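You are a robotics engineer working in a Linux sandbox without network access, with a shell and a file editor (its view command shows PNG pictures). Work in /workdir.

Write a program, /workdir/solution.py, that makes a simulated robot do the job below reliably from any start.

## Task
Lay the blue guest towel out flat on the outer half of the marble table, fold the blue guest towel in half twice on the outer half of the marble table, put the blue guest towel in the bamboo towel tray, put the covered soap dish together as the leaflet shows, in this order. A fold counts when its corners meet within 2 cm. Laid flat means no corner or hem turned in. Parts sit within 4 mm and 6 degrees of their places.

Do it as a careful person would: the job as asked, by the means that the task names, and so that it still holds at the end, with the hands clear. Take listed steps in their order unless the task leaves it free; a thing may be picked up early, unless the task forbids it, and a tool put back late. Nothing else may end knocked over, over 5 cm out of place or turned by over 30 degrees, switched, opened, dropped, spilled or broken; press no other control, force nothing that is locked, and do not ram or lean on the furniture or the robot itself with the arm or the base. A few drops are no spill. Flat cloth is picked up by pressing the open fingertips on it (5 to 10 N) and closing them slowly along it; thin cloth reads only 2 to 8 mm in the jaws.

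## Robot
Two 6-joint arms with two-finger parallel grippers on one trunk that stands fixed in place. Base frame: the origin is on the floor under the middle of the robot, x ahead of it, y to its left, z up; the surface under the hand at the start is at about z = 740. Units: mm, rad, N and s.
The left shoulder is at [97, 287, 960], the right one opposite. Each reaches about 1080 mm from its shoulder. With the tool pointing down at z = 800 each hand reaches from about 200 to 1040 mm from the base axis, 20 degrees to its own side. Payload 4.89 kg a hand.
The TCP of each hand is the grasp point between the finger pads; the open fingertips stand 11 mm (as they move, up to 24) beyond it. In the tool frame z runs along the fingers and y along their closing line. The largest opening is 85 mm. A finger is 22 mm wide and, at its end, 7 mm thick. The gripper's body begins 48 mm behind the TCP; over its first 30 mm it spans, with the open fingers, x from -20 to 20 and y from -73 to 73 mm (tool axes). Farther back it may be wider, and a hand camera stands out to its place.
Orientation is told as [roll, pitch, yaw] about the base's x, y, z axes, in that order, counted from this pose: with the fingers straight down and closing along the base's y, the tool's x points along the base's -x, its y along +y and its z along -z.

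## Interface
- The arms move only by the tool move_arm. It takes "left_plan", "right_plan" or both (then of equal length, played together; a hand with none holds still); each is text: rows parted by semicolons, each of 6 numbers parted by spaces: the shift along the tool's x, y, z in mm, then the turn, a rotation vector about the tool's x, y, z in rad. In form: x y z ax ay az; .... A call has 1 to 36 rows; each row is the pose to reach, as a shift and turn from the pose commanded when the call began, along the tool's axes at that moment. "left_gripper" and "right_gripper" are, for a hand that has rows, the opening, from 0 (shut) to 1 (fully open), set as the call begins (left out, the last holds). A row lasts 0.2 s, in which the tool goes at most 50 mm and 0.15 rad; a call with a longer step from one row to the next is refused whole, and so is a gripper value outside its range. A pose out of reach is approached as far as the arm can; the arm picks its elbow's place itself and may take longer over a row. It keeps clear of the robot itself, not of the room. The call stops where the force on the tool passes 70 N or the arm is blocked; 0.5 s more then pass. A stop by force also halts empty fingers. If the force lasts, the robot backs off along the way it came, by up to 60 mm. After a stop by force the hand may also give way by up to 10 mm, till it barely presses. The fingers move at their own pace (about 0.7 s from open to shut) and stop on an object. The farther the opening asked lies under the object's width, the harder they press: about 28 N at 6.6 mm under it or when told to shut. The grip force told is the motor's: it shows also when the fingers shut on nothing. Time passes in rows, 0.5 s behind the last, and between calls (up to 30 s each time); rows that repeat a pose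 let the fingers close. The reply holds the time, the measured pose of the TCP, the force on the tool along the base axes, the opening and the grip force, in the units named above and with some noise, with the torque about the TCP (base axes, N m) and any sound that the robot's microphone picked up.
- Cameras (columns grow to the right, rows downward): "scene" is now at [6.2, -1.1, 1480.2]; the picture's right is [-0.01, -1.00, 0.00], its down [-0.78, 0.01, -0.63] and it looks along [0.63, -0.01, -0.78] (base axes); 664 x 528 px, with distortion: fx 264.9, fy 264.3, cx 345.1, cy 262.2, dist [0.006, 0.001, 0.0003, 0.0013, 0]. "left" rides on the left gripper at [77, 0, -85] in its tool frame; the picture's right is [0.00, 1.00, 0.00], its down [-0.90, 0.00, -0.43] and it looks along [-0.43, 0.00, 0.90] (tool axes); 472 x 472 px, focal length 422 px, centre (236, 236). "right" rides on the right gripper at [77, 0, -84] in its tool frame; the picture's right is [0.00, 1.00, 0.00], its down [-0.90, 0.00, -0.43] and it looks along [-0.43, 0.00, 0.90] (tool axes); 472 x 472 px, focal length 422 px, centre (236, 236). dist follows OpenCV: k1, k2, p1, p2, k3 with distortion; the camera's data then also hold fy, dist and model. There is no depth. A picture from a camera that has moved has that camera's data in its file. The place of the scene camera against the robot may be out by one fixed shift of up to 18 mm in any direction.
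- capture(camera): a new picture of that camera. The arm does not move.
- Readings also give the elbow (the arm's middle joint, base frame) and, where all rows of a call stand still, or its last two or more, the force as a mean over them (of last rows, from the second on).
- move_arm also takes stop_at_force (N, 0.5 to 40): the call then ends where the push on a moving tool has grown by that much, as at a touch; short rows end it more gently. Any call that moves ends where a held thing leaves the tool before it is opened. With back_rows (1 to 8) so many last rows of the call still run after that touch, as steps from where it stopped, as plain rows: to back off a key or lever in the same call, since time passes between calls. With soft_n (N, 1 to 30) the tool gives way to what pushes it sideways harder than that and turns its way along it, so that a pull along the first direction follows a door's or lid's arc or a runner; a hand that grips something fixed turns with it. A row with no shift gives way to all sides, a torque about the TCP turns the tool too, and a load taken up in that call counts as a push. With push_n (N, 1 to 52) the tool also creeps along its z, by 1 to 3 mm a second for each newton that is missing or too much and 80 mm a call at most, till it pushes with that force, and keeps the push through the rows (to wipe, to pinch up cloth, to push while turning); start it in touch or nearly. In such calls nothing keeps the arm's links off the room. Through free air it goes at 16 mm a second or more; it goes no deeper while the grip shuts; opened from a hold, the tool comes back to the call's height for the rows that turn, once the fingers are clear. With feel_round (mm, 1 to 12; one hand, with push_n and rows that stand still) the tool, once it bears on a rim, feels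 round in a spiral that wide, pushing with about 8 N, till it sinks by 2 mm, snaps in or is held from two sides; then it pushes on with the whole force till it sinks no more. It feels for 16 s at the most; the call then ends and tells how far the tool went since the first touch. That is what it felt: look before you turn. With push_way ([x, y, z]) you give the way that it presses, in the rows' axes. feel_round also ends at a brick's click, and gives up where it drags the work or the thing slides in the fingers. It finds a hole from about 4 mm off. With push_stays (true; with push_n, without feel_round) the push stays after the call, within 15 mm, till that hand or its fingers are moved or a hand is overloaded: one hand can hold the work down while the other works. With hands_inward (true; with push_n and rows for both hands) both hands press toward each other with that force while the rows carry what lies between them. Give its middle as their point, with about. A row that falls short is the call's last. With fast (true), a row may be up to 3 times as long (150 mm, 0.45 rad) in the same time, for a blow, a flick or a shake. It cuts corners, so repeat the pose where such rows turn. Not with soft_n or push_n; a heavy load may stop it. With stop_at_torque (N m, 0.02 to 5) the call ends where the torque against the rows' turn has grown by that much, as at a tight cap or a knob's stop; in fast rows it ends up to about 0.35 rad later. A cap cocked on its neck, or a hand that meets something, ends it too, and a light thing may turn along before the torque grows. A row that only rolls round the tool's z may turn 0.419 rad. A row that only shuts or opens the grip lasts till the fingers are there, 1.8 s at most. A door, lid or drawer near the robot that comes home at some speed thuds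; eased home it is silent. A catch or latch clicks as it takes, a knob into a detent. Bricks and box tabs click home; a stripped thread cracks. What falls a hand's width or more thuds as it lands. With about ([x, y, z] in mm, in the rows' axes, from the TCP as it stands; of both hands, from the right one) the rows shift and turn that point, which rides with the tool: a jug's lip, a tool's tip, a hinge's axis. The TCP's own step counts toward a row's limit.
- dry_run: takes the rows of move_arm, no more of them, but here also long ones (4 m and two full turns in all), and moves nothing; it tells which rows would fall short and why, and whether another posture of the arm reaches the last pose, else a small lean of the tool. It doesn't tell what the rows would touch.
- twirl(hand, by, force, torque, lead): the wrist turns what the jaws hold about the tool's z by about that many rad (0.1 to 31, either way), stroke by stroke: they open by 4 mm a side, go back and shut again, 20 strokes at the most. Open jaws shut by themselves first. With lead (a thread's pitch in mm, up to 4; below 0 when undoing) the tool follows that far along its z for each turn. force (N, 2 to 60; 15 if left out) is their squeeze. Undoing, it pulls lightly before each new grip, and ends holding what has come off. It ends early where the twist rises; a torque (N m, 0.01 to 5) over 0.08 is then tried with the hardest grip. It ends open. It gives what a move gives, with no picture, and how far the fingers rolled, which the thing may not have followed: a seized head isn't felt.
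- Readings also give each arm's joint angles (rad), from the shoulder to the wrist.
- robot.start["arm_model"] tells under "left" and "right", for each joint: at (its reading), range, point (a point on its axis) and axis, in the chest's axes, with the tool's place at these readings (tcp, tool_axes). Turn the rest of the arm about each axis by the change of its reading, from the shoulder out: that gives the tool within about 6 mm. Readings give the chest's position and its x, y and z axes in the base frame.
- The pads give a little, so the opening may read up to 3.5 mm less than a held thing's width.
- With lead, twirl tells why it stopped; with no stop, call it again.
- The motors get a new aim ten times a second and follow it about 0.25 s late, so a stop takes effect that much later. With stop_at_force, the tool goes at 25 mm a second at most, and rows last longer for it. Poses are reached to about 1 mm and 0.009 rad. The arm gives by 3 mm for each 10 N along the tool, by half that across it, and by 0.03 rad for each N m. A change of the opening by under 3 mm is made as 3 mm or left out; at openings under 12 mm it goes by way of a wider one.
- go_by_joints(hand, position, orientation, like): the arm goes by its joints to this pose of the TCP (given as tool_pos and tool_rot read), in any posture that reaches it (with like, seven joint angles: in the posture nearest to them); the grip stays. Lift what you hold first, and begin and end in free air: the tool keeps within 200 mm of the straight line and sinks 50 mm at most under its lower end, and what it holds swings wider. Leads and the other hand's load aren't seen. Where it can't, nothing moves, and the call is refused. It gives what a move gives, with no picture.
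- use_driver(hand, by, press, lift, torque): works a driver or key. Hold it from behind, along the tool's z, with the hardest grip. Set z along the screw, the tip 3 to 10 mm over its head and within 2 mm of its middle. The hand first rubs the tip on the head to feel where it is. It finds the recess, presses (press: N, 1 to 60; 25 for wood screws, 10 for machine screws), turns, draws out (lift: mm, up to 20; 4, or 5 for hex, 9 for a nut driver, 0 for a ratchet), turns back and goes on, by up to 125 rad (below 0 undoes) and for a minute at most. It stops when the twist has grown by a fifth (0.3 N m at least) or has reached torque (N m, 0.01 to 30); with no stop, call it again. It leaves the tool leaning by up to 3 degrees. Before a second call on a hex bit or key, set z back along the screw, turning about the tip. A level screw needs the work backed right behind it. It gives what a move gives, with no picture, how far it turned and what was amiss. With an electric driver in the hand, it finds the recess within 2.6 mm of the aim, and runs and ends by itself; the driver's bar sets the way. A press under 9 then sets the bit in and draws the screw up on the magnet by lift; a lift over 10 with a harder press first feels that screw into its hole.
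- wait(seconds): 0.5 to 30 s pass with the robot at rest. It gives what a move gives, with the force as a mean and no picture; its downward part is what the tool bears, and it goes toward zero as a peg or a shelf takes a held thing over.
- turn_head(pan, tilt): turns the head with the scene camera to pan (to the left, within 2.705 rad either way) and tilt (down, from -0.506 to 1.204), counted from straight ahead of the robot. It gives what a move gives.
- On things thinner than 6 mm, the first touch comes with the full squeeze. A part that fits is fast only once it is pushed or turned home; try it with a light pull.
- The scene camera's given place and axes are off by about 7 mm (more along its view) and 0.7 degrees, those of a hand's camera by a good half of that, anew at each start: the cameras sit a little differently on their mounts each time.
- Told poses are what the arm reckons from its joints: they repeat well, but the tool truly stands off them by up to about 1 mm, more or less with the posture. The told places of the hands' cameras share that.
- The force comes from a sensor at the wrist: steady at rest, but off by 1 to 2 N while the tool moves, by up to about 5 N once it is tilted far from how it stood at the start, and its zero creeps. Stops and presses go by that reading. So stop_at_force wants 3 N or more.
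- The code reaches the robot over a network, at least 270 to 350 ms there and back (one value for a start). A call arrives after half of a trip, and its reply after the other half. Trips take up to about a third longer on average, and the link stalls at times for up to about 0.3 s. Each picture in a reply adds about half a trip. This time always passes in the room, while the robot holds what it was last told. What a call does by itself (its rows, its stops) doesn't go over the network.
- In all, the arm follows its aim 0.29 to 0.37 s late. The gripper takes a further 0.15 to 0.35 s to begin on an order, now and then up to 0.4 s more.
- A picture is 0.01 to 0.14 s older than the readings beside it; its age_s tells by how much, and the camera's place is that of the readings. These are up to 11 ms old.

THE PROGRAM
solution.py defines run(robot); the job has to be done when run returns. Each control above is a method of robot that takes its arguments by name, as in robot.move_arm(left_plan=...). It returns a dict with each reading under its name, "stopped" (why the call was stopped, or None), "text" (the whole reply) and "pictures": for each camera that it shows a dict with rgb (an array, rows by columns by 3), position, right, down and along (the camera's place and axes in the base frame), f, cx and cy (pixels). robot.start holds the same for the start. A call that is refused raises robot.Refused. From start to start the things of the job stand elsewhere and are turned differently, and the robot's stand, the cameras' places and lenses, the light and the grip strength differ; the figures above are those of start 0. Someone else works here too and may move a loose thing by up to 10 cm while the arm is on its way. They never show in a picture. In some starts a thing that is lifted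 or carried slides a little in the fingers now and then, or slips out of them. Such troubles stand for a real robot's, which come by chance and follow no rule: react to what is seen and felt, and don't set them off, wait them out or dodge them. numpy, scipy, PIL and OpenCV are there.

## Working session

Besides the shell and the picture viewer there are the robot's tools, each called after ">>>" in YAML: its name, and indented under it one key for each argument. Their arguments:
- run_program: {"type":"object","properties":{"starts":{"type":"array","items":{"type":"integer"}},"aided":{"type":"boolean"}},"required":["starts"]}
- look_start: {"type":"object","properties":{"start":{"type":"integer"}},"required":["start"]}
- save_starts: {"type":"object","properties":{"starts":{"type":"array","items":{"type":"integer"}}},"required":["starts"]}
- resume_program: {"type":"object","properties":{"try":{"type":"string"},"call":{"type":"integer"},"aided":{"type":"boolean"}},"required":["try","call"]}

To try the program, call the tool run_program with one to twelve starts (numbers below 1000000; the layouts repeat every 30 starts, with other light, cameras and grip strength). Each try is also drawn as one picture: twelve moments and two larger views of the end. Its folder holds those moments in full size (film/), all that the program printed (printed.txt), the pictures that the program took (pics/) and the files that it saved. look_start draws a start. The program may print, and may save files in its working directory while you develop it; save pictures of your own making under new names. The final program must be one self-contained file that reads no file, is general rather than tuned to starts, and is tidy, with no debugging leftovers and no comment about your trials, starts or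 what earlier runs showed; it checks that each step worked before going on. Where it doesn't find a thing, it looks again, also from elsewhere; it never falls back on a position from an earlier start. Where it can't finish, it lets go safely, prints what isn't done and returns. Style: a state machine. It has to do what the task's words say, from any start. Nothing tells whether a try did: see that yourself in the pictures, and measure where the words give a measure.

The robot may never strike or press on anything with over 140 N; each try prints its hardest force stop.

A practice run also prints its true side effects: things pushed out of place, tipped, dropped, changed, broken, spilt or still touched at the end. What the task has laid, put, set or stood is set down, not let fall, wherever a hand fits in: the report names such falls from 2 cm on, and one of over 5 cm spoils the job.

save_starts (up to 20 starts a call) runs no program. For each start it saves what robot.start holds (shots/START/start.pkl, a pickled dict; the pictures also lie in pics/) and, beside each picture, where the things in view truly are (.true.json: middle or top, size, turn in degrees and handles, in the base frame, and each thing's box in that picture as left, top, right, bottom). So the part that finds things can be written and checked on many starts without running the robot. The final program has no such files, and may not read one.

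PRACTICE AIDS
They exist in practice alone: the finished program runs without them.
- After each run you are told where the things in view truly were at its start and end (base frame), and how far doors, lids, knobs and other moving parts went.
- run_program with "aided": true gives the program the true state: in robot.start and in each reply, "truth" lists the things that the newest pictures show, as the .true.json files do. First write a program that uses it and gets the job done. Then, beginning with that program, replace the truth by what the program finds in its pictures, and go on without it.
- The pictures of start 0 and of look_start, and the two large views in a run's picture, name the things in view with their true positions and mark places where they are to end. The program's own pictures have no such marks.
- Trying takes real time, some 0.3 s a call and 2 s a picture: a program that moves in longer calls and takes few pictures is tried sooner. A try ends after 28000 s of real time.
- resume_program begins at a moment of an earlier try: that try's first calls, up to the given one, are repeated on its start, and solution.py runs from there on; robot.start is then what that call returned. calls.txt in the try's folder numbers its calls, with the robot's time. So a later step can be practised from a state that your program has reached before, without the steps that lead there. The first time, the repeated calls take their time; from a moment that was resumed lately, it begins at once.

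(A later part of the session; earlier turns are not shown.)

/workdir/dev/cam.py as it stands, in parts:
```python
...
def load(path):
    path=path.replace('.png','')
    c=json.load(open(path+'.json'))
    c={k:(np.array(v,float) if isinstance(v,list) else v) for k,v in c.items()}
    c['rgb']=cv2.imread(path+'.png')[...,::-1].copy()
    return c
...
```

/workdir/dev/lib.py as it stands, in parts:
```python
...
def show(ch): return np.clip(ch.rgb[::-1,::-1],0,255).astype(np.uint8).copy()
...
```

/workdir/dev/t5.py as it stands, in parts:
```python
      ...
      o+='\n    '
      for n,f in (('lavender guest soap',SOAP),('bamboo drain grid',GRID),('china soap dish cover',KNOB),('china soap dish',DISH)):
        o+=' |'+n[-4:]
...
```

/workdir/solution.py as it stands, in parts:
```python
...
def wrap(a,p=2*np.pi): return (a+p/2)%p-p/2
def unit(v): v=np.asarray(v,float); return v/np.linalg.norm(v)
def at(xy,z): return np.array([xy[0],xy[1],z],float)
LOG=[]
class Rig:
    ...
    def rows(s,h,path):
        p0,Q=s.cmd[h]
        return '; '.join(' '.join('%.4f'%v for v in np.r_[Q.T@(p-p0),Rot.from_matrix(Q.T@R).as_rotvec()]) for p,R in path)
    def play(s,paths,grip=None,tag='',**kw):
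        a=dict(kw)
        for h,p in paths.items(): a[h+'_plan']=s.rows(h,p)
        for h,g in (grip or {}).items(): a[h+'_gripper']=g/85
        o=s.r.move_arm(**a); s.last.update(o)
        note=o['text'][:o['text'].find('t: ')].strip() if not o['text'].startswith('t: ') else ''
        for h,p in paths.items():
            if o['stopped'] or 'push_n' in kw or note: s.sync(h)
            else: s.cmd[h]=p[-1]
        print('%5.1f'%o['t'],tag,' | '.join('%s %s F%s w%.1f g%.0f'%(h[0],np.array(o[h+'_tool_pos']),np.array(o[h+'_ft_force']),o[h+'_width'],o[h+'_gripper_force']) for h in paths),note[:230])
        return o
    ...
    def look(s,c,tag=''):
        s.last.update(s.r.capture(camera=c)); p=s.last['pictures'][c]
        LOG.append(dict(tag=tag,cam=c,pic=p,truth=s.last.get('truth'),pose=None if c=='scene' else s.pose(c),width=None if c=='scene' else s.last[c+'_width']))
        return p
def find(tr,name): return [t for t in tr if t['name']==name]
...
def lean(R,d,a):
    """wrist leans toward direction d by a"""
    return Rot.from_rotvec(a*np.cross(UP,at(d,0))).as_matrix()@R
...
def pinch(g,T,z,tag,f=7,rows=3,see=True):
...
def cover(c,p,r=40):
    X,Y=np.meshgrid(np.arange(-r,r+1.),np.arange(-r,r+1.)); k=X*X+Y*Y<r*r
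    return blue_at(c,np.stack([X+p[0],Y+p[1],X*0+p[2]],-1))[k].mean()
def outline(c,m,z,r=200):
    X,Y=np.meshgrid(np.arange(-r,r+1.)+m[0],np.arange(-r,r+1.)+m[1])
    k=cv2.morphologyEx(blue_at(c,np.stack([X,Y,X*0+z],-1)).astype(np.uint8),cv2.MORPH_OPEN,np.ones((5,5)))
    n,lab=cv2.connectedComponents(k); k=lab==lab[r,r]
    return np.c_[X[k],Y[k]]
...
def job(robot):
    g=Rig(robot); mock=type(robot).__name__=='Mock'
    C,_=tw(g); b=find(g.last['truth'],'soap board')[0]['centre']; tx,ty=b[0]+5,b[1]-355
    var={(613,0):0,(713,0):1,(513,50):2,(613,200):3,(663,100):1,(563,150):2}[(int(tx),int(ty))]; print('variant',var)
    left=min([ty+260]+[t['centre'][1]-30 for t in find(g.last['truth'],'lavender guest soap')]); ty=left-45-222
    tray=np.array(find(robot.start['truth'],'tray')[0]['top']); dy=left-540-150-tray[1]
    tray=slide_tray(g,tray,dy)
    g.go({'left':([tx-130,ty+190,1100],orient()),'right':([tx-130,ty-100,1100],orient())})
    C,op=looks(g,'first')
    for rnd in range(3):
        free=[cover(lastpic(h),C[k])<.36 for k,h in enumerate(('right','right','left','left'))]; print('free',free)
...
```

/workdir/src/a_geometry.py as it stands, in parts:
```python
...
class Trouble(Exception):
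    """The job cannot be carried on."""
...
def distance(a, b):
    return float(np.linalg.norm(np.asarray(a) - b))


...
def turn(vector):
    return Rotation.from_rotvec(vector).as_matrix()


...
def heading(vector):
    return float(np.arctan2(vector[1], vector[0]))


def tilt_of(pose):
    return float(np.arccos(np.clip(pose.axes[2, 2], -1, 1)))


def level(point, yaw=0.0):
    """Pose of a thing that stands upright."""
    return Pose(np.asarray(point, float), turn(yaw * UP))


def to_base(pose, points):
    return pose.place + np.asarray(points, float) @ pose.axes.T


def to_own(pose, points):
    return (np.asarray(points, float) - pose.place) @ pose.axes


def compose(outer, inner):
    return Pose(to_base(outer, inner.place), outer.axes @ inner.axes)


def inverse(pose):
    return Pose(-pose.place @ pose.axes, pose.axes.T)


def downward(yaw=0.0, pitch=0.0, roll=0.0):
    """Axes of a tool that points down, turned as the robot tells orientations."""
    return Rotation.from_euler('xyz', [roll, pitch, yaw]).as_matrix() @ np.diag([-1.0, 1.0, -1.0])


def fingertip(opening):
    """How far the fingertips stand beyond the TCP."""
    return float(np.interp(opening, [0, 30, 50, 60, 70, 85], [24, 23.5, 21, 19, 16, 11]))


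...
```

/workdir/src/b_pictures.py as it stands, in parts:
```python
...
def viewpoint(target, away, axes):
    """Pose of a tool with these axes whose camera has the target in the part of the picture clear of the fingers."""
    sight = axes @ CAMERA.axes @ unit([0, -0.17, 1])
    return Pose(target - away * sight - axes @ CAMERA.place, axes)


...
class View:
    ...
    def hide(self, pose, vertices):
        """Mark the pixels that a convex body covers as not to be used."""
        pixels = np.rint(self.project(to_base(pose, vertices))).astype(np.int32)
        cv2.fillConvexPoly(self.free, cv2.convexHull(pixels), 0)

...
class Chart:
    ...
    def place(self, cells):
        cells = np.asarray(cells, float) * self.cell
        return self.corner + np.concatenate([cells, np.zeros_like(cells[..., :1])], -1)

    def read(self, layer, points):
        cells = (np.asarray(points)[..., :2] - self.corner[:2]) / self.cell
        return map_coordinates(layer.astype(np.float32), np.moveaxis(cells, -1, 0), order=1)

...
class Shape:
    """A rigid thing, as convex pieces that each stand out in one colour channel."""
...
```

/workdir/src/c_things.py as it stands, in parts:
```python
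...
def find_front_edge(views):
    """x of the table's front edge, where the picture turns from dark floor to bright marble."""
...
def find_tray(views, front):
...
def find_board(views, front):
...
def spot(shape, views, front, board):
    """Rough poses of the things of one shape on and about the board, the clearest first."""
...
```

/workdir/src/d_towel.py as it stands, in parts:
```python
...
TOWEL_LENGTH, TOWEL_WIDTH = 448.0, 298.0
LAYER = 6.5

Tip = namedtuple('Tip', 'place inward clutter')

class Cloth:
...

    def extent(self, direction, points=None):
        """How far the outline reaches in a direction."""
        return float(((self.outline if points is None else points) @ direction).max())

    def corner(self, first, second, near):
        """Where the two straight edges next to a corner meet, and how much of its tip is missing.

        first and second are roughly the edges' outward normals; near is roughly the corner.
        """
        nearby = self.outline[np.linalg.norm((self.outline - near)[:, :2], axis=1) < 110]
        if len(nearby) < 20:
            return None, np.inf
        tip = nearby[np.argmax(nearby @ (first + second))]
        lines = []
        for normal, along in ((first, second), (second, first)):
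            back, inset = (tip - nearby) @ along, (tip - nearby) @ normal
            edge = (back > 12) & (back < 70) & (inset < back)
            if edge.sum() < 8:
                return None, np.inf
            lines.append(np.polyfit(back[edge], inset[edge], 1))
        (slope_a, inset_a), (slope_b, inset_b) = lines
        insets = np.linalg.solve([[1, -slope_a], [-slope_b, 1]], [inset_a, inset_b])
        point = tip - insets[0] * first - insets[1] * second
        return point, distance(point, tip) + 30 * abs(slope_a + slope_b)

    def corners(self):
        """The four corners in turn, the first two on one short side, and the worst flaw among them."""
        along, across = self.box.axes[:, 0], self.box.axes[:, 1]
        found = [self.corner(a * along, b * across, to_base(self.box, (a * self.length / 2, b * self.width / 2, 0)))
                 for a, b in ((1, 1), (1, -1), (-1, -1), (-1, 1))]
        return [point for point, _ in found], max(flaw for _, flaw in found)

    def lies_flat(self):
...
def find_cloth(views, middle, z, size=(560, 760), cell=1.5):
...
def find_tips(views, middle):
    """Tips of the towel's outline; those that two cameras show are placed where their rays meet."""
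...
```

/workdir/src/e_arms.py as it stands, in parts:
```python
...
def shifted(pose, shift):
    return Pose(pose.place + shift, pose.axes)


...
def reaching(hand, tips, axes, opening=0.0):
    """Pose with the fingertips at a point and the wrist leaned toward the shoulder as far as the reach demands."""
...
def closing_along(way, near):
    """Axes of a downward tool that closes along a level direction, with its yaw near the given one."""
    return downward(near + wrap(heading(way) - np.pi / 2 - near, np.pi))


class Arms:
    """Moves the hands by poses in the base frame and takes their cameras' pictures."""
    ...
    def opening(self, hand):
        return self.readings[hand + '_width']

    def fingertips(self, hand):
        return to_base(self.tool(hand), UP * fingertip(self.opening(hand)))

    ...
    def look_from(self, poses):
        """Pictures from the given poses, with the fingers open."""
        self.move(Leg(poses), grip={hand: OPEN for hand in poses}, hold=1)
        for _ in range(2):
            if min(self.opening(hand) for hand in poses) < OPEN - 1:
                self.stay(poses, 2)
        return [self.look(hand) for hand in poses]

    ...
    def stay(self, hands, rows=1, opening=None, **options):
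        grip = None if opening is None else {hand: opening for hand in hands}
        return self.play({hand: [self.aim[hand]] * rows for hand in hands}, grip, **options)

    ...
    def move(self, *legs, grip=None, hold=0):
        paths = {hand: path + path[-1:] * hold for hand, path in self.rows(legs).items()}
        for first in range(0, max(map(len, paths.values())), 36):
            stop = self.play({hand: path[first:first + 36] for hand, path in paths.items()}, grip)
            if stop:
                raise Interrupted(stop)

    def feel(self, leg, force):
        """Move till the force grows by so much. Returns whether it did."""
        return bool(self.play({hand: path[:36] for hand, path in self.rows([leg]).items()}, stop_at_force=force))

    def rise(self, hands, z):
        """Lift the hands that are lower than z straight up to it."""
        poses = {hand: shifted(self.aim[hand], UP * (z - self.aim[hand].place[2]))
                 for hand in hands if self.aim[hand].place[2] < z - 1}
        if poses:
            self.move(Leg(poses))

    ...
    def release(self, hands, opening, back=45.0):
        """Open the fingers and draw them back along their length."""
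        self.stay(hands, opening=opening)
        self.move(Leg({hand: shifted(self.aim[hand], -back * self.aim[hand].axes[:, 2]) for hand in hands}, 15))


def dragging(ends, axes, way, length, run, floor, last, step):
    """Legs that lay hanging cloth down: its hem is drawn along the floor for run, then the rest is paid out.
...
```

```bash
cd /workdir; python3 - <<'E'
p='src/d_towel.py'; s=open(p).read()
a=s.index('    def extent('); b=s.index('    def corner(')
s=s[:a]+'''    def lengthwise(self):
        """The direction of the long side, pointing to the left."""
        return self.box.axes[:, 0] * np.sign(self.box.axes[1, 0] or 1)

    def end(self, outward):
        """The middle of the edge that faces outward and the cloth's width near it, or None if not in view."""
        across = np.cross(UP, outward)
        ahead, aside = self.outline @ outward, self.outline @ across
        depth = ahead.max() - ahead
        flanks = aside[(depth > 30) & (depth < 90)]
        if len(flanks) < 20 or np.ptp(flanks) < 80:
            return None
        split = (flanks.min() + flanks.max()) / 2
        low, high = np.median(flanks[flanks < split]), np.median(flanks[flanks > split])
        edge = ahead[(depth < 60) & (abs(aside - (low + high) / 2) < 0.35 * (high - low))]
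        if len(edge) < 20:
            return None
        return End(at(edge.mean() * outward + (low + high) / 2 * across, TABLE_Z), float(high - low))

'''+s[b:]
s=s.replace("Tip = namedtuple(","End = namedtuple('End', 'middle width')\nTip = namedtuple(")
open(p,'w').write(s)
E
cat > src/f_job.py <<'E'


# ---------------------------------------------------------------- the job

STEPS = ('lay the towel out flat', 'fold the towel in half', 'fold the towel in half again',
         'put the towel in the tray', 'put the soap dish together')

ROOM = 570.0                # free length of table that laying the towel out takes
EDGE_MARGIN = 22.0          # between the table's front edge and the towel
FIRST_FOLD = dict(opening=52.0, inset=35.0, bias=5.0, hang=128.0, run=80.0, way=-1.0)
SECOND_FOLD = dict(opening=70.0, bias=7.0, run=100.0)
STOWING = dict(opening=70.0, depth=52.0, run=75.0, tilt=0.1)

Part = namedtuple('Part', 'name shape seat closing width depth tolerance')
PARTS = (
    Part('drain grid', GRID, level((0, 0, 5)), 1, 56.0, 6.5, 3.2),
    Part('first soap', SOAP, level((23.5, 0, 27), np.pi / 2), 0, 46.0, 16.0, 2.0),
    Part('second soap', SOAP, level((-23.5, 0, 27), np.pi / 2), 0, 46.0, 16.0, 2.0),
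    Part('cover', COVER, level((0, 0, 6)), 0, 22.0, 16.0, 3.2),
)


def grasp_on(part):
    """The tool's pose in the axes of the part that it holds."""
    axes = downward(0.0 if part.closing else np.pi / 2)
    return Pose(UP * (part.shape.size[2] - part.depth + fingertip(part.width)), axes)


def turned_for(part, pose, yaw):
    """Of the part's two equal poses, half a turn apart, the one held with the tool's yaw nearer to yaw."""
    tool = compose(pose, grasp_on(part))
    return pose if -tool.axes[:, 0] @ turn(yaw * UP)[:, 0] >= 0 else compose(pose, level(np.zeros(3), np.pi))


def misplacement(shape, pose, seat):
    """How far a part is off its seat: sideways, in height, in yaw and in tilt."""
    offset = shape.middle(pose) - shape.middle(seat)
    yaw = wrap(heading(pose.axes[:, 0]) - heading(seat.axes[:, 0]), np.pi)
    return distance(offset[:2], 0), abs(offset[2]), abs(yaw), tilt_of(pose)


def choose_corners(tips, middle, front, avoid):
    """Two free corners on one edge of the towel, the left hand's first."""
    pairs = []
    for index, one in enumerate(tips):
        for other in tips[:index]:
            left, right = sorted((one, other), key=lambda tip: -tip.place @ (0.6, 1, 0))
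            span = at(left.place - right.place, 0)
            outward = np.cross(unit(span), UP)
            aside = (left.place - middle) @ outward
            if not 170 < distance(span, 0) < TOWEL_LENGTH + 25:
                continue
            cost = sum(tip.clutter + 0.0003 * (tip.place[0] - front)
                       + 0.15 * any(distance(tip.place[:2], place[:2]) < 70 for place in avoid) for tip in (left, right))
            cost += 0.2 * (abs(aside) < 35) + 0.2 * (aside < 0 and distance(span, 0) > TOWEL_WIDTH + 25)
            pairs.append((cost, {'left': left, 'right': right}))
    return min(pairs, key=lambda pair: pair[0])[1] if pairs else None


class Job:
    """The state machine. Each state is a method that returns the next one."""

    def __init__(self, robot):
        self.arms = Arms(robot)
        self.done = 0
        self.tries = {}
        self.front = self.middle_y = self.limit = None
        self.tray = self.tray_home = self.board = self.dish = None
        self.cloth = self.tips = self.ends = None
        self.last_held = []
        self.loose = {}
        self.seated = 0
        self.resume = self.survey

    def run(self):
        state = self.survey
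        try:
            while state:
                try:
                    state = state()
                except Interrupted as stop:
                    print('Interrupted:', stop)
                    state = self.recover
        except Trouble as trouble:
            print('Giving up:', trouble)
            self.leave()
        for step in STEPS[self.done:]:
            print('Not done:', step)

    def attempt(self, what, limit):
        self.tries[what] = self.tries.get(what, 0) + 1
        if self.tries[what] > limit:
            raise Trouble('could not ' + what)

    # ------------------------------------------------------------ finding things

    def overlook(self, places):
        """Pictures of the whole depth of the table's outer half, for each hand from above its y."""
        return self.arms.look_from({hand: Pose(np.array([self.front + 85, y, 1250]), downward())
                                    for hand, y in places.items()})

    def search(self, name, hand, y, find):
        for shift in (0, 110, -60, 220):
            found = find(self.overlook({hand: y + SIDE[hand] * shift}))
            if found:
                return found
        raise Trouble('cannot find the ' + name)

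    def search_tray(self, y):
        self.tray = self.search('tray', 'right', y, lambda views: find_tray(views, self.front))

    def survey(self):
        self.attempt('find the table and the towel', 4)
        shift = np.array([(0, 0, 0), (120, 0, 0), (-60, -150, 0), (60, 150, 0)][self.tries['find the table and the towel'] - 1])
        views = self.arms.look_from({hand: Pose(shift + (400, 120 + 210 * SIDE[hand], 1250), downward()) for hand in HANDS})
        self.front = find_front_edge(views)
        if self.front is None:
            return self.survey
        self.cloth = find_cloth(views, (self.front + 200, 120 + shift[1]), TABLE_Z + 20, (380, 900), 2.0)
        return self.find_surroundings if self.cloth else self.survey

    def find_surroundings(self):
        y = self.cloth.middle[1]
        views = self.overlook({'left': y + 320, 'right': y - 300})
        self.tray = find_tray(views[1:], self.front)
        if not self.tray:
            self.search_tray(y - 300)
        self.tray_home = self.tray
        self.board = find_board(views[:1], self.front)
        if not self.board:
            self.board = self.search('soap board', 'left', y + 320, lambda more: find_board(more, self.front))
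            views = self.overlook({'left': self.board.place[1]})
        things = [(BOARD, self.board)] + [(shape, pose) for shape in (SOAP, GRID)
                                          for pose in spot(shape, views[:1], self.front, self.board)
                                          if pose.place[0] < self.front + 380]
        self.limit = min(to_base(pose, shape.vertices)[:, 1].min() for shape, pose in things)
        self.middle_y = self.limit - 45 - TOWEL_LENGTH / 2
        return self.make_room

    # ------------------------------------------------------------ the tray

    def slide_tray(self, goal):
        """Take the tray by its right wall and slide it to the goal. Returns whether it was found to be there."""
        arms = self.arms
        wall = Pose(np.array([3 - TRAY.size[0] / 2, 0, 38]), downward(-np.pi / 2))
        arms.rise(['right'], 900)
        view, = arms.look_from({'right': viewpoint(self.tray.place - 40 * LEFT, 400, downward())})
        tray, share = TRAY.fit([view], self.tray, STANDING, (10, 5, 2))
        if share < 0.55:
            self.search_tray(self.tray.place[1])
            return False
        self.tray = tray
        if distance(tray.place, goal.place) < 12:
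            return True
        grasp = compose(tray, wall)
        arms.move(Leg({'right': shifted(grasp, 60 * UP)}), Leg({'right': grasp}, 25), grip={'right': 30})
        arms.stay(['right'], opening=0)
        if 3 < arms.opening('right') < 12:
            arms.move(Leg({'right': compose(goal, wall)}, 25))
            self.tray = goal
        arms.release(['right'], 30)
        return False

    def make_room(self):
        """Slide the tray aside for the time that the towel needs the table."""
        self.resume = self.make_room
        self.attempt('slide the tray aside', 5)
        excess = to_base(self.tray_home, TRAY.vertices)[:, 1].max() - (self.limit - ROOM)
        goal = shifted(self.tray_home, -max(excess, 0) * LEFT)
        return self.inspect_towel if self.slide_tray(goal) else self.make_room

    def return_tray(self):
        self.resume = self.return_tray
        self.attempt('slide the tray back', 5)
        return self.find_dish if self.slide_tray(self.tray_home) else self.return_tray

    # ------------------------------------------------------------ laying the towel out

    def look_at_towel(self, middle):
        poses = {hand: viewpoint(at(middle, TABLE_Z) + 55 * SIDE[hand] * LEFT, 540, downward(0, 0.12, -0.2 * SIDE[hand]))
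                 for hand in HANDS}
        self.arms.rise(HANDS, 880)
        farther = max(HANDS, key=lambda hand: -SIDE[hand] * (self.arms.aim[hand].place[1] - middle[1]))
        if abs(self.arms.aim['left'].place[1] - self.arms.aim['right'].place[1]) < 220:
            self.arms.move(Leg({farther: poses[farther]}), grip={farther: OPEN})
        return self.arms.look_from(poses)

    def inspect_towel(self):
        self.resume, self.done = self.inspect_towel, 0
        self.attempt('lay the towel out flat', 12)
        middle = np.array([self.front + 175, self.middle_y, TABLE_Z])
        for shift in (0, 120, -240):
            views = self.look_at_towel(middle + shift * LEFT)
            self.cloth = find_cloth(views, middle, TABLE_Z + LAYER)
            if self.cloth:
                break
        else:
            raise Trouble('cannot find the towel')
        if not self.cloth.whole:
            views += self.look_at_towel(self.cloth.middle)
            self.cloth = find_cloth(views, self.cloth.middle, TABLE_Z + LAYER)
        on_table = self.cloth.outline[:, 0].min() > self.front
        if self.cloth.lies_flat() and on_table and self.cloth.lengthwise()[1] > 0.9:
            self.done = 1
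            return self.fold_lengthwise
        self.tips = choose_corners(find_tips(views[-2:], self.cloth.middle), self.cloth.middle, self.front, self.last_held)
        return self.lay_out if self.tips else self.shake_out

    def lay_out(self):
        """Take two corners, lift and stretch the edge between them, and lay the towel down with a drag."""
        arms, tips = self.arms, self.tips
        span = at(tips['left'].place - tips['right'].place, 0)
        side = np.sign(np.cross(span, tips['left'].place - self.cloth.middle)[2]) or 1.0

        def plan(long_edge):
            way, across = (-side * AHEAD, LEFT) if long_edge else (side * LEFT, AHEAD)
            return way, across, {hand: unit(-way - SIDE[hand] * across) for hand in HANDS}

        _, _, inward = plan(distance(span, 0) > TOWEL_WIDTH + 25)
        finger = {hand: -np.sign(inward[hand][1]) for hand in HANDS}

        def tool_axes(hand, toward_cloth):
            return downward(heading(finger[hand] * toward_cloth) + np.pi / 2)

        poses = {hand: reaching(hand, at(tip.place + 16 * tip.inward, TABLE_Z + 9), tool_axes(hand, tip.inward), 52)
                 for hand, tip in tips.items()}
        views = arms.look_from({hand: shifted(pose, 140 * UP) for hand, pose in poses.items()})
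        for hand, view in zip(poses, views):
            near = find_cloth([view], tips[hand].place, tips[hand].place[2], (300, 300))
            if not near or all(distance(tip.place, tips[hand].place) > 25 for tip in near.tips()):
                return self.inspect_towel
        self.last_held = [tip.place for tip in tips.values()]
        if not arms.pinch(poses, 52):
            return self.inspect_towel

        centre = np.array([self.front + 115, self.middle_y + 30, TABLE_Z + 410])

        def hanging(direction, half, axes):
            return {hand: reaching(hand, centre + SIDE[hand] * half * direction, axes[hand]) for hand in HANDS}

        def held_span():
            return distance(arms.fingertips('left'), arms.fingertips('right'))

        axes = {hand: tool_axes(hand, inward[hand]) for hand in HANDS}
        direction, half = unit(span), min(held_span() / 2, 190 if distance(span, 0) > TOWEL_WIDTH + 25 else 112)
        arms.move(Leg({hand: shifted(arms.aim[hand], 80 * UP) for hand in HANDS}, 30), Leg(hanging(direction, half, axes), 40))
        for widest in (150, 235):
            apart = {hand: shifted(arms.aim[hand], SIDE[hand] * (widest - held_span() / 2) * direction) for hand in HANDS}
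            if widest > held_span() / 2 and arms.feel(Leg(apart, 5), 3):
                break
        half = min(held_span() / 2 - 2, 205)
        way, across, inward = plan(half > 152)
        axes = {hand: tool_axes(hand, inward[hand]) for hand in HANDS}
        swing = wrap(heading(across) - heading(direction))
        legs = [Leg(hanging(turn(angle * UP) @ direction, half, axes))
                for angle in np.linspace(0, swing, 1 + int(abs(swing) // 1.2), endpoint=False)[1:]]
        if half > 152:
            end, length, run = self.front + (EDGE_MARGIN + 265 if way[0] > 0 else EDGE_MARGIN + 35), 275, 50 if way[0] > 0 else 25
            end = np.array([end, self.middle_y, 0])
        else:
            end, length, run = self.limit - (69 if way[1] > 0 else 503), 425, 60
            end = np.array([self.front + EDGE_MARGIN + TOWEL_WIDTH / 2 - 6, end, 0])
        ends = {hand: end + SIDE[hand] * half * across for hand in HANDS}
        arms.move(*legs, *dragging(ends, axes, way, length, run, TABLE_Z, 9, 36)[half > 152:])
        self.last_held = list(ends.values())
        arms.release(HANDS, 45)
        return self.inspect_towel

    def shake_out(self):
        """Lift the towel by one point and lay it down in a line, so that other corners come to show."""
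        self.resume, self.done = self.inspect_towel, 0
        self.attempt('bring out the corners of the towel', 3)
        arms = self.arms
        arms.rise(HANDS, 900)
        self.park('left')
        tip = min(self.cloth.tips(), key=lambda tip: tip.clutter, default=Tip(self.cloth.middle, LEFT, 0))
        axes = closing_along(tip.inward, 0)
        grasp = reaching('right', at(tip.place + 16 * tip.inward, TABLE_Z + 12), axes, 52)
        arms.move(Leg({'right': shifted(grasp, 140 * UP)}))
        if arms.pinch({'right': grasp}, 52):
            end = np.array([self.front + 170, self.middle_y - 200, 0])
            legs = dragging({'right': end}, {'right': downward()}, -LEFT, 420, 20, TABLE_Z, 12, 40)
            arms.move(Leg({'right': shifted(arms.aim['right'], 250 * UP)}), *legs)
            arms.release(['right'], 45)
        self.last_held = []
        return self.inspect_towel

    # ------------------------------------------------------------ folding

    def look_at_ends(self, places, along, away, z):
        """Each hand looks closely at its end of the towel."""
        across = np.cross(UP, along)
        views = self.arms.look_from({hand: viewpoint(at(places[hand], z) - 40 * SIDE[hand] * along, away,
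                                                     closing_along(across, -SIDE[hand] * np.pi / 2)) for hand in HANDS})
        ends = {}
        for hand, view in zip(HANDS, views):
            cloth = find_cloth([view], places[hand], z, (420, 320), 1.0)
            ends[hand] = cloth.end(SIDE[hand] * along) if cloth else None
        return ends if all(ends.values()) else None

    def fold_lengthwise(self):
        """Lift the towel by its long middle line, so that the halves hang side by side, and lay it down."""
        arms, fold = self.arms, FIRST_FOLD
        along = self.cloth.lengthwise()
        places = {hand: self.cloth.box.place + SIDE[hand] * along * self.cloth.length / 2 for hand in HANDS}
        ends = self.look_at_ends(places, along, 390, TABLE_Z + LAYER)
        if not ends or any(distance(ends[hand].middle[:2], places[hand][:2]) > 25 for hand in HANDS):
            return self.inspect_towel
        along = unit(ends['left'].middle - ends['right'].middle)
        way = fold['way'] * np.cross(along, UP)
        poses = {hand: reaching(hand, end.middle - SIDE[hand] * fold['inset'] * along - fold['bias'] * way + 8 * UP,
                                closing_along(way, -SIDE[hand] * np.pi / 2), fold['opening']) for hand, end in ends.items()}
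        if not arms.pinch(poses, fold['opening']):
            return self.inspect_towel
        half = distance(arms.fingertips('left'), arms.fingertips('right')) / 2 + 1.5
        way = fold['way'] * AHEAD
        centre = np.array([self.front + EDGE_MARGIN + 85, self.middle_y, TABLE_Z])
        last = {hand: centre + 54 * way + SIDE[hand] * half * LEFT for hand in HANDS}
        axes = {hand: downward(-SIDE[hand] * np.pi / 2) for hand in HANDS}
        arms.move(Leg({hand: shifted(arms.aim[hand], (fold['hang'] + 25) * UP) for hand in HANDS}, 25),
                  *dragging(last, axes, way, fold['hang'], fold['run'], TABLE_Z, 14, 20)[1:])
        arms.release(HANDS, 36)
        places = {hand: centre + SIDE[hand] * (half + fold['inset']) * LEFT for hand in HANDS}
        self.ends = self.look_at_ends(places, LEFT, 290, TABLE_Z + LAYER)
        return self.check_strip

    def check_strip(self):
        """Halves that miss each other make the strip wider than half the towel."""
        if not self.ends:
            return self.inspect_towel
        length = distance(self.ends['left'].middle, self.ends['right'].middle)
        widths = [end.width for end in self.ends.values()]
        if abs(length - TOWEL_LENGTH) > 30 or max(abs(np.array(widths) - TOWEL_WIDTH / 2)) > 20:
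            return self.inspect_towel
        self.done = 2
        return self.fold_across

    def fold_across(self):
        """Lift the strip by its middle and lay it down doubled."""
        arms, fold = self.arms, SECOND_FOLD
        left, right = self.ends['left'].middle, self.ends['right'].middle
        along, hang = unit(left - right), distance(left, right) / 2 - 24
        grasp = reaching('right', (left + right) / 2 + fold['bias'] * along + 11 * UP, closing_along(along, 0), fold['opening'])
        arms.move(Leg({'left': self.parking('left')}), Leg({'right': shifted(grasp, 120 * UP)}), grip={'right': fold['opening']})
        if not arms.pinch({'right': grasp}, fold['opening']):
            return self.inspect_towel
        last = np.array([self.front + 135, self.middle_y + 60 - hang, TABLE_Z])
        arms.move(Leg({'right': shifted(arms.aim['right'], (hang + 25) * UP)}, 28),
                  *dragging({'right': last}, {'right': downward()}, -LEFT, hang, fold['run'], TABLE_Z, 20, 22)[1:])
        arms.release(['right'], 45)
        self.look_at_stack(last + 80 * LEFT, TABLE_Z)
        return self.check_stack

    def look_at_stack(self, middle, floor):
        for away in (340, 480):
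            view, = self.arms.look_from({'right': viewpoint(at(middle, floor), away, downward(0, 0.2))})
            self.cloth = find_cloth([view], middle, floor + 2 * LAYER, (500, 560), 1.0)
            if self.cloth and self.cloth.whole:
                break
            middle = self.cloth.middle if self.cloth else middle

    def stack_is_neat(self):
        return bool(self.cloth and self.cloth.whole and abs(self.cloth.length - TOWEL_LENGTH / 2) < 30
                    and abs(self.cloth.width - TOWEL_WIDTH / 2) < 30)

    def check_stack(self):
        if not self.stack_is_neat():
            return self.inspect_towel
        self.done = 3
        return self.stow

    def stow(self):
        """Take the stack by its fold and lay it into the tray."""
        self.attempt('put the towel in the tray', 4)
        arms, carry = self.arms, STOWING
        along = self.cloth.lengthwise()
        fold, hem = self.cloth.end(-along), self.cloth.end(along)
        if not (fold and hem):
            return self.inspect_towel
        axes = lean(closing_along(along, 0), -along, carry['tilt'])
        grasp = reaching('right', fold.middle + (carry['depth'] - carry['opening'] / 2) * along + 14 * UP, axes, carry['opening'])
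        if not arms.pinch({'right': grasp}, carry['opening']):
            self.look_at_stack(self.cloth.middle, TABLE_Z)
            return self.check_stack
        hang = distance(fold.middle, hem.middle) - 0.6 * carry['depth']
        way, held = -self.tray.axes[:, 0], arms.aim['right']
        axes = closing_along(way, 0)
        legs = dragging({'right': self.tray.place + (hang - 112) * way}, {'right': axes}, way, hang, carry['run'], TRAY_FLOOR, 22, 22)
        arms.move(Leg({'right': shifted(held, 20 * along + 60 * UP)}, 25),
                  Leg({'right': Pose(held.place + 70 * along + (hang + 40) * UP, axes)}, 35), *legs)
        arms.release(['right'], 45)
        self.look_at_stack(self.tray.place, TRAY_FLOOR)
        return self.check_tray

    def check_tray(self):
        if not self.stack_is_neat():
            raise Trouble('the towel came apart on its way to the tray')
        if (abs(to_own(self.tray, self.cloth.outline)[:, :2]) > TRAY.size[:2] / 2).any():
            return self.stow
        self.done = 4
        return self.return_tray

    # ------------------------------------------------------------ the soap dish

    def spot_parts(self, shapes, shift=0.0):
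        self.arms.rise(['left'], 880)
        views = self.overlook({'left': self.board.place[1] + shift})
        for shape in shapes:
            self.loose[shape] = spot(shape, views, self.front, self.board)

    def find_dish(self):
        self.resume = self.find_dish
        self.attempt('find the soap dish', 6)
        self.park('right')
        self.spot_parts((DISH, GRID, SOAP, COVER), (0, 0, 60, -60)[self.tries['find the soap dish'] % 4 - 1])
        for guess in self.loose[DISH]:
            if all(distance(guess.place, cover.place) > 60 for cover in self.loose[COVER][:1]):
                views = [self.arms.look_from({'left': viewpoint(guess.place + shift, 230, downward(0, 0.15, roll))})[0]
                         for shift, roll in ((15 * AHEAD, 0.25), (15 * AHEAD, 0))]
                dish, share = DISH.fit(views, guess, (10, 10, 1, 0.005, 0.005, 0.1))
                if share > 0.6:
                    self.dish = dish
                    return self.fetch_part
        return self.find_dish

    def seat_of(self, part):
        return compose(self.dish, part.seat)

    def examine(self, part, guess):
        """The part's pose from two close pictures, the second from straight over it; None if it is not there."""
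        views, pose = [], turned_for(part, guess, 0)
        for offset in (np.array([25, 50, 95]), np.array([0, 0, 85])):
            tool = compose(level(pose.place, heading(pose.axes[:, 0])), grasp_on(part))
            views += self.arms.look_from({'left': shifted(tool, offset)})
            pose, share = part.shape.fit(views, pose, LYING, (9, 6, 4, 2, 1.5))
            if share < 0.45:
                return None
        return pose

    def fetch_part(self):
        self.resume = self.look_for_part
        arms, part = self.arms, PARTS[self.seated]
        placed = [self.seat_of(other).place for other in PARTS[:self.seated] if other.shape is part.shape]
        guesses = [guess for guess in self.loose[part.shape] if all(distance(guess.place[:2], seat[:2]) > 22 for seat in placed)]
        pose = self.examine(part, guesses[0]) if guesses else None
        if not pose:
            return self.look_for_part
        self.attempt('seat the ' + part.name, 6)
        self.loose[part.shape] = guesses[1:]
        grasp = compose(pose, grasp_on(part))
        arms.move(Leg({'left': shifted(grasp, -35 * grasp.axes[:, 2])}, 30), grip={'left': part.width + 16})
        if arms.feel(Leg({'left': grasp}, 5), 6):
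            arms.rise(['left'], grasp.place[2] + 60)
            return self.look_for_part
        arms.stay(['left'], opening=max(part.width - 10, 0))
        if abs(arms.opening('left') - part.width + 1) > 4:
            arms.release(['left'], part.width + 16)
            return self.look_for_part
        self.origin = grasp
        return self.place_part

    def look_for_part(self):
        part = PARTS[self.seated]
        what = 'find the ' + part.name
        self.attempt(what, 7)
        self.spot_parts((GRID, SOAP, COVER), (0, 0, 60, -60)[self.tries[what] % 4 - 1])
        return self.fetch_part

    def carry(self, part, goal):
        """Bring the held part to the tool's goal, no higher than it takes to clear the other parts."""
        start = self.arms.aim['left']
        line = np.linspace(start.place, goal.place, 12)[:, :2]
        floor = self.dish.place[2] + (20, 27, 49, 49)[self.seated] + 12
        for shape, poses in self.loose.items():
            for pose in poses:
                room = np.linalg.norm(line - pose.place[:2], axis=1).min() - (part.shape.size[0] + shape.size[0]) * 0.6
                if room < 5 and shape is not DISH:
                    floor = max(floor, pose.place[2] + shape.size[2] + 14)
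        z = max(floor + grasp_on(part).place[2], goal.place[2])
        self.arms.move(Leg({'left': Pose(at(start.place, z), start.axes)}, 20), Leg({'left': Pose(at(goal.place, z), goal.axes)}, 30),
                       Leg({'left': goal}, 20), hold=1)

    def set_down(self, goal):
        """Lower the held part till it bears. Returns how far above the goal the tool stopped."""
        self.arms.feel(Leg({'left': shifted(goal, -1.0 * UP)}, 2.2), 4)
        return self.arms.tool('left').place[2] - goal.place[2]

    def put_back(self, part):
        self.carry(part, shifted(self.origin, 15 * UP))
        self.set_down(self.origin)
        self.arms.release(['left'], part.width + 16)

    def place_part(self):
        arms, part = self.arms, PARTS[self.seated]
        grasp = grasp_on(part)
        seat = turned_for(part, self.seat_of(part), heading(-arms.aim['left'].axes[:, 0]))
        self.carry(part, shifted(compose(seat, grasp), 26 * UP))
        view = arms.look('left')
        slack = (5, 0.3, 2, 0.02, 0.06, 0.01) if part.closing else (0.3, 5, 2, 0.06, 0.02, 0.05 if part.shape is COVER else 0.01)
        held, share = part.shape.fit([view], compose(view.tool, inverse(grasp)), slack)
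        if share > 0.35:
            grasp = compose(inverse(held), view.tool)
        view.hide(held, part.shape.vertices * 1.03)
        self.hide_seated(view)
        dish, share = DISH.fit([view], self.dish, (1, 1, 0.1, 0.001, 0.001, 0.01), (4, 2, 1.5))
        if share < 0.15 or distance(dish.place, self.dish.place) > 3:
            self.put_back(part)
            return self.find_dish
        goal = compose(seat, grasp)
        arms.move(Leg({'left': shifted(goal, (8 if part.shape is SOAP else 19) * UP)}, 10))
        gap = self.set_down(goal)
        if gap > 5 and part.shape is not SOAP:
            arms.stay(['left'], 2, push_n=8, feel_round=5)
            gap = arms.tool('left').place[2] - goal.place[2]
        if gap > 5:
            self.put_back(part)
            return self.find_dish
        arms.release(['left'], part.width + 10, 30)
        return self.check_part

    def hide_seated(self, view):
        for part in PARTS[:self.seated]:
            view.hide(self.seat_of(part), part.shape.vertices * 1.04)

    def check_part(self):
        arms, part = self.arms, PARTS[self.seated]
        seat, axes = self.seat_of(part), arms.aim['left'].axes
        away = 270 if part.shape is COVER else 215
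        view, = arms.look_from({'left': viewpoint(DISH.middle(self.dish), away, downward(heading(-axes[:, 0]), 0))})
        pose, share = part.shape.fit([view], seat, (10, 10, 2, 0.05, 0.05, 0.2))
        if share < 0.45:
            return self.look_for_part
        view.hide(pose, part.shape.vertices * 1.03)
        self.hide_seated(view)
        dish, share = DISH.fit([view], self.dish, (3, 3, 0.1, 0.001, 0.001, 0.03), (4, 2, 1.5))
        if share > 0.6:
            self.dish = dish
        aside, height, yaw, tilt = misplacement(part.shape, pose, self.seat_of(part))
        if aside > part.tolerance or height > 4 or yaw > 0.06 or tilt > 0.08:
            self.loose[part.shape].insert(0, pose)
            return self.fetch_part
        self.seated += 1
        if self.seated < len(PARTS):
            return self.fetch_part
        self.done = len(STEPS)
        return self.finish

    # ------------------------------------------------------------ ending and mishaps

    def parking(self, hand):
        return Pose(np.array([self.front + 70, self.middle_y + 330 * SIDE[hand], 1020]), downward(-0.6 * SIDE[hand]))

    def park(self, hand):
        self.arms.rise([hand], 900)
        self.arms.move(Leg({hand: self.parking(hand)}))

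    def let_go(self):
        """Lower whatever the hands hold till it bears, open them and lift them clear."""
        arms = self.arms
        holding = [hand for hand in HANDS if arms.readings[hand + '_gripper_force'] > 10 and arms.opening(hand) > 1]
        if holding:
            low = {hand: shifted(arms.aim[hand], UP * min(TABLE_Z + 20 - arms.fingertips(hand)[2], 0)) for hand in holding}
            if max(arms.opening(hand) for hand in holding) < 15:
                arms.play({hand: path[:36] for hand, path in arms.rows([Leg(low, 30)]).items()})
            else:
                arms.feel(Leg(low, 5), 4)
            arms.release(holding, min(max(arms.opening(hand) for hand in holding) + 25, OPEN))
        arms.rise(HANDS, 900)

    def recover(self):
        self.attempt('move freely', 10)
        self.let_go()
        return self.resume

    def finish(self):
        self.arms.rise(HANDS, 950)

    def leave(self):
        """Let go of everything and bring the tray back to its place."""
        try:
            self.let_go()
            if self.tray_home and distance(self.tray.place, self.tray_home.place) > 12:
                self.slide_tray(self.tray_home)
            self.finish()
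        except (Interrupted, Trouble) as stop:
            print('Could not tidy up:', stop)


def run(robot):
    Job(robot).run()
E
cat > dev/hook.py <<'E'


# ---- development hook (not part of the final program)
import builtins, pickle, time, traceback
_log=open('log.txt','w'); LOG=[]; TRUTH={}
np.set_printoptions(precision=1,suppress=True,linewidth=220)
def say(*a): builtins.print(*a,file=_log,flush=True)
def print(*a): say('!!',*a); builtins.print(*a)
class Spy:
    def __init__(s,robot): s.r=robot; s.start=robot.start; s.last=dict(robot.start); s.state=''; s.n=0; s.job=None
    def __getattr__(s,k): return getattr(s.r,k)
    def move_arm(s,**a):
        o=s.r.move_arm(**a); s.last.update(o); s.n+=1
        hs=[h for h in HANDS if h+'_plan' in a]
        say('  %3d %5.1f'%(s.n,o['t']),'%2d'%(a[hs[0]+'_plan'].count(';')+1),' | '.join('%s %s F%s w%.1f'%(h[0],np.array(o[h+'_tool_pos']),np.round(o[h+'_ft_force']).astype(int),o[h+'_width']) for h in hs),
            ' '.join(k for k in a if not k.startswith(HANDS)),(o['stopped'] or '')[:110])
        return o
    def capture(s,camera):
        o=s.r.capture(camera=camera); s.n+=1
        LOG.append(dict(tag=s.state,cam=camera,pic=o['pictures'][camera],truth=o.get('truth'),width=s.last.get(camera+'_width'),n=s.n,t=s.last['t']))
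        for t in o.get('truth') or []:
            if t['name']=='blue guest towel':
                C=np.array(t['own_corners']).astype(int)
                if TRUTH.get('C')!=C.tolist(): say('      towel',C.tolist(),t['lies_open'])
                TRUTH['C']=C.tolist()
        return o
def _wrap(name):
    f=getattr(Job,name)
    def g(self):
        self.arms.robot.state=name; say(name,'(call %d)'%self.arms.robot.n)
        out=f(self)
        if name=='find_surroundings': say('    front %.0f limit %.0f'%(self.front,self.limit))
        if name=='inspect_towel':
            K,fl=self.cloth.corners(); say('    whole',self.cloth.whole,'area %.3f flaw %.1f'%(self.cloth.area/448/298,fl),np.linalg.norm(K-np.roll(K,-1,0),axis=1) if fl<999 else '',self.tips and [(t.place,round(t.clutter,2)) for t in self.tips.values()])
        if name=='fold_lengthwise' and self.ends: say('    ends',[(e.middle,round(e.width,1)) for e in self.ends.values()])
        if name in('fold_across','stow') and self.cloth: say('    stack %.1f %.1f'%(self.cloth.length,self.cloth.width),self.cloth.whole)
        return ROUTE(self,name,out)
    g.__name__=name; setattr(Job,name,g)
for _n in 'survey find_surroundings make_room return_tray inspect_towel lay_out shake_out fold_lengthwise check_strip fold_across check_stack stow check_tray find_dish fetch_part look_for_part place_part check_part recover finish'.split():
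    if hasattr(Job,_n): _wrap(_n)
_fit=Shape.fit
def _fit2(self,views,start,slack,*a):
    p,q=_fit(self,views,start,slack,*a); import sys
    who=sys._getframe(1).f_code.co_name
    if who in('examine','place_part','check_part','find_dish','slide_tray'):
        nm=[k for k in('TRAY','DISH','GRID','SOAP','COVER') if globals()[k] is self][0]
        say('    fit',nm,self.middle(p),'yaw %.1f tilt %.1f q %.2f'%(np.degrees(heading(p.axes[:,0])),np.degrees(tilt_of(p)),q),'d',to_own(start,self.middle(p))-self.size*UP/2)
        LOG[-1].setdefault('fits',[]).append((nm,tuple(start),tuple(p),q,len(views)))
    return p,q
Shape.fit=_fit2
def ROUTE(job,name,out): return out
def SETUP(job,robot): pass
def run(robot):
    t0=time.time(); spy=Spy(robot); job=Job(spy); SETUP(job,robot)
    try: job.run()
    except Exception: say(traceback.format_exc()); builtins.print(traceback.format_exc()[-600:])
    finally: pickle.dump(LOG,open('log.pkl','wb')); say('wall %.0f'%(time.time()-t0))
E
cat > dev/build.sh <<'E'
#!/bin/sh
cd /workdir
if [ "$1" = final ]; then cat src/?_*.py > solution.py; else cat src/?_*.py dev/hook.py $1 > solution.py; fi
python3 -m py_compile solution.py && wc -l solution.py
E
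chmod +x dev/build.sh; python3 -c "import pyflakes" 2>&1; python3 - <<'E'
import json
for s in range(30):
    T=json.load(open(f'/workdir/shots/{s}/pics/000_scene.true.json'))['things']
    t=[t for t in T if t['name'].startswith('outer')][0]['top']
    import pickle; d=pickle.load(open(f'/workdir/shots/{s}/start.pkl','rb'))
    print(s,int(t[0]),int(t[1]),[int(v) for v in d['left_tool_pos']],[int(v) for v in d['right_tool_pos']],end=' ;' if s%2==0 else '\n')
E
```

```text
Traceback (most recent call last):
  File "<string>", line 1, in <module>
    import pyflakes
ModuleNotFoundError: No module named 'pyflakes'
0 613 0 [631, 441, 989] [535, -164, 985] ;1 663 150 [423, 488, 1047] [559, -35, 1061]
2 613 50 [584, 475, 987] [560, -24, 1023] ;3 513 200 [489, 566, 993] [556, 65, 1025]
4 613 50 [527, 436, 996] [552, -96, 1076] ;5 563 100 [482, 501, 1093] [473, 26, 1086]
6 663 100 [440, 500, 996] [557, -60, 997] ;7 563 150 [443, 426, 1092] [559, 38, 1024]Traceback (most recent call last):
  File "<stdin>", line 4, in <module>
IndexError: list index out of range
```

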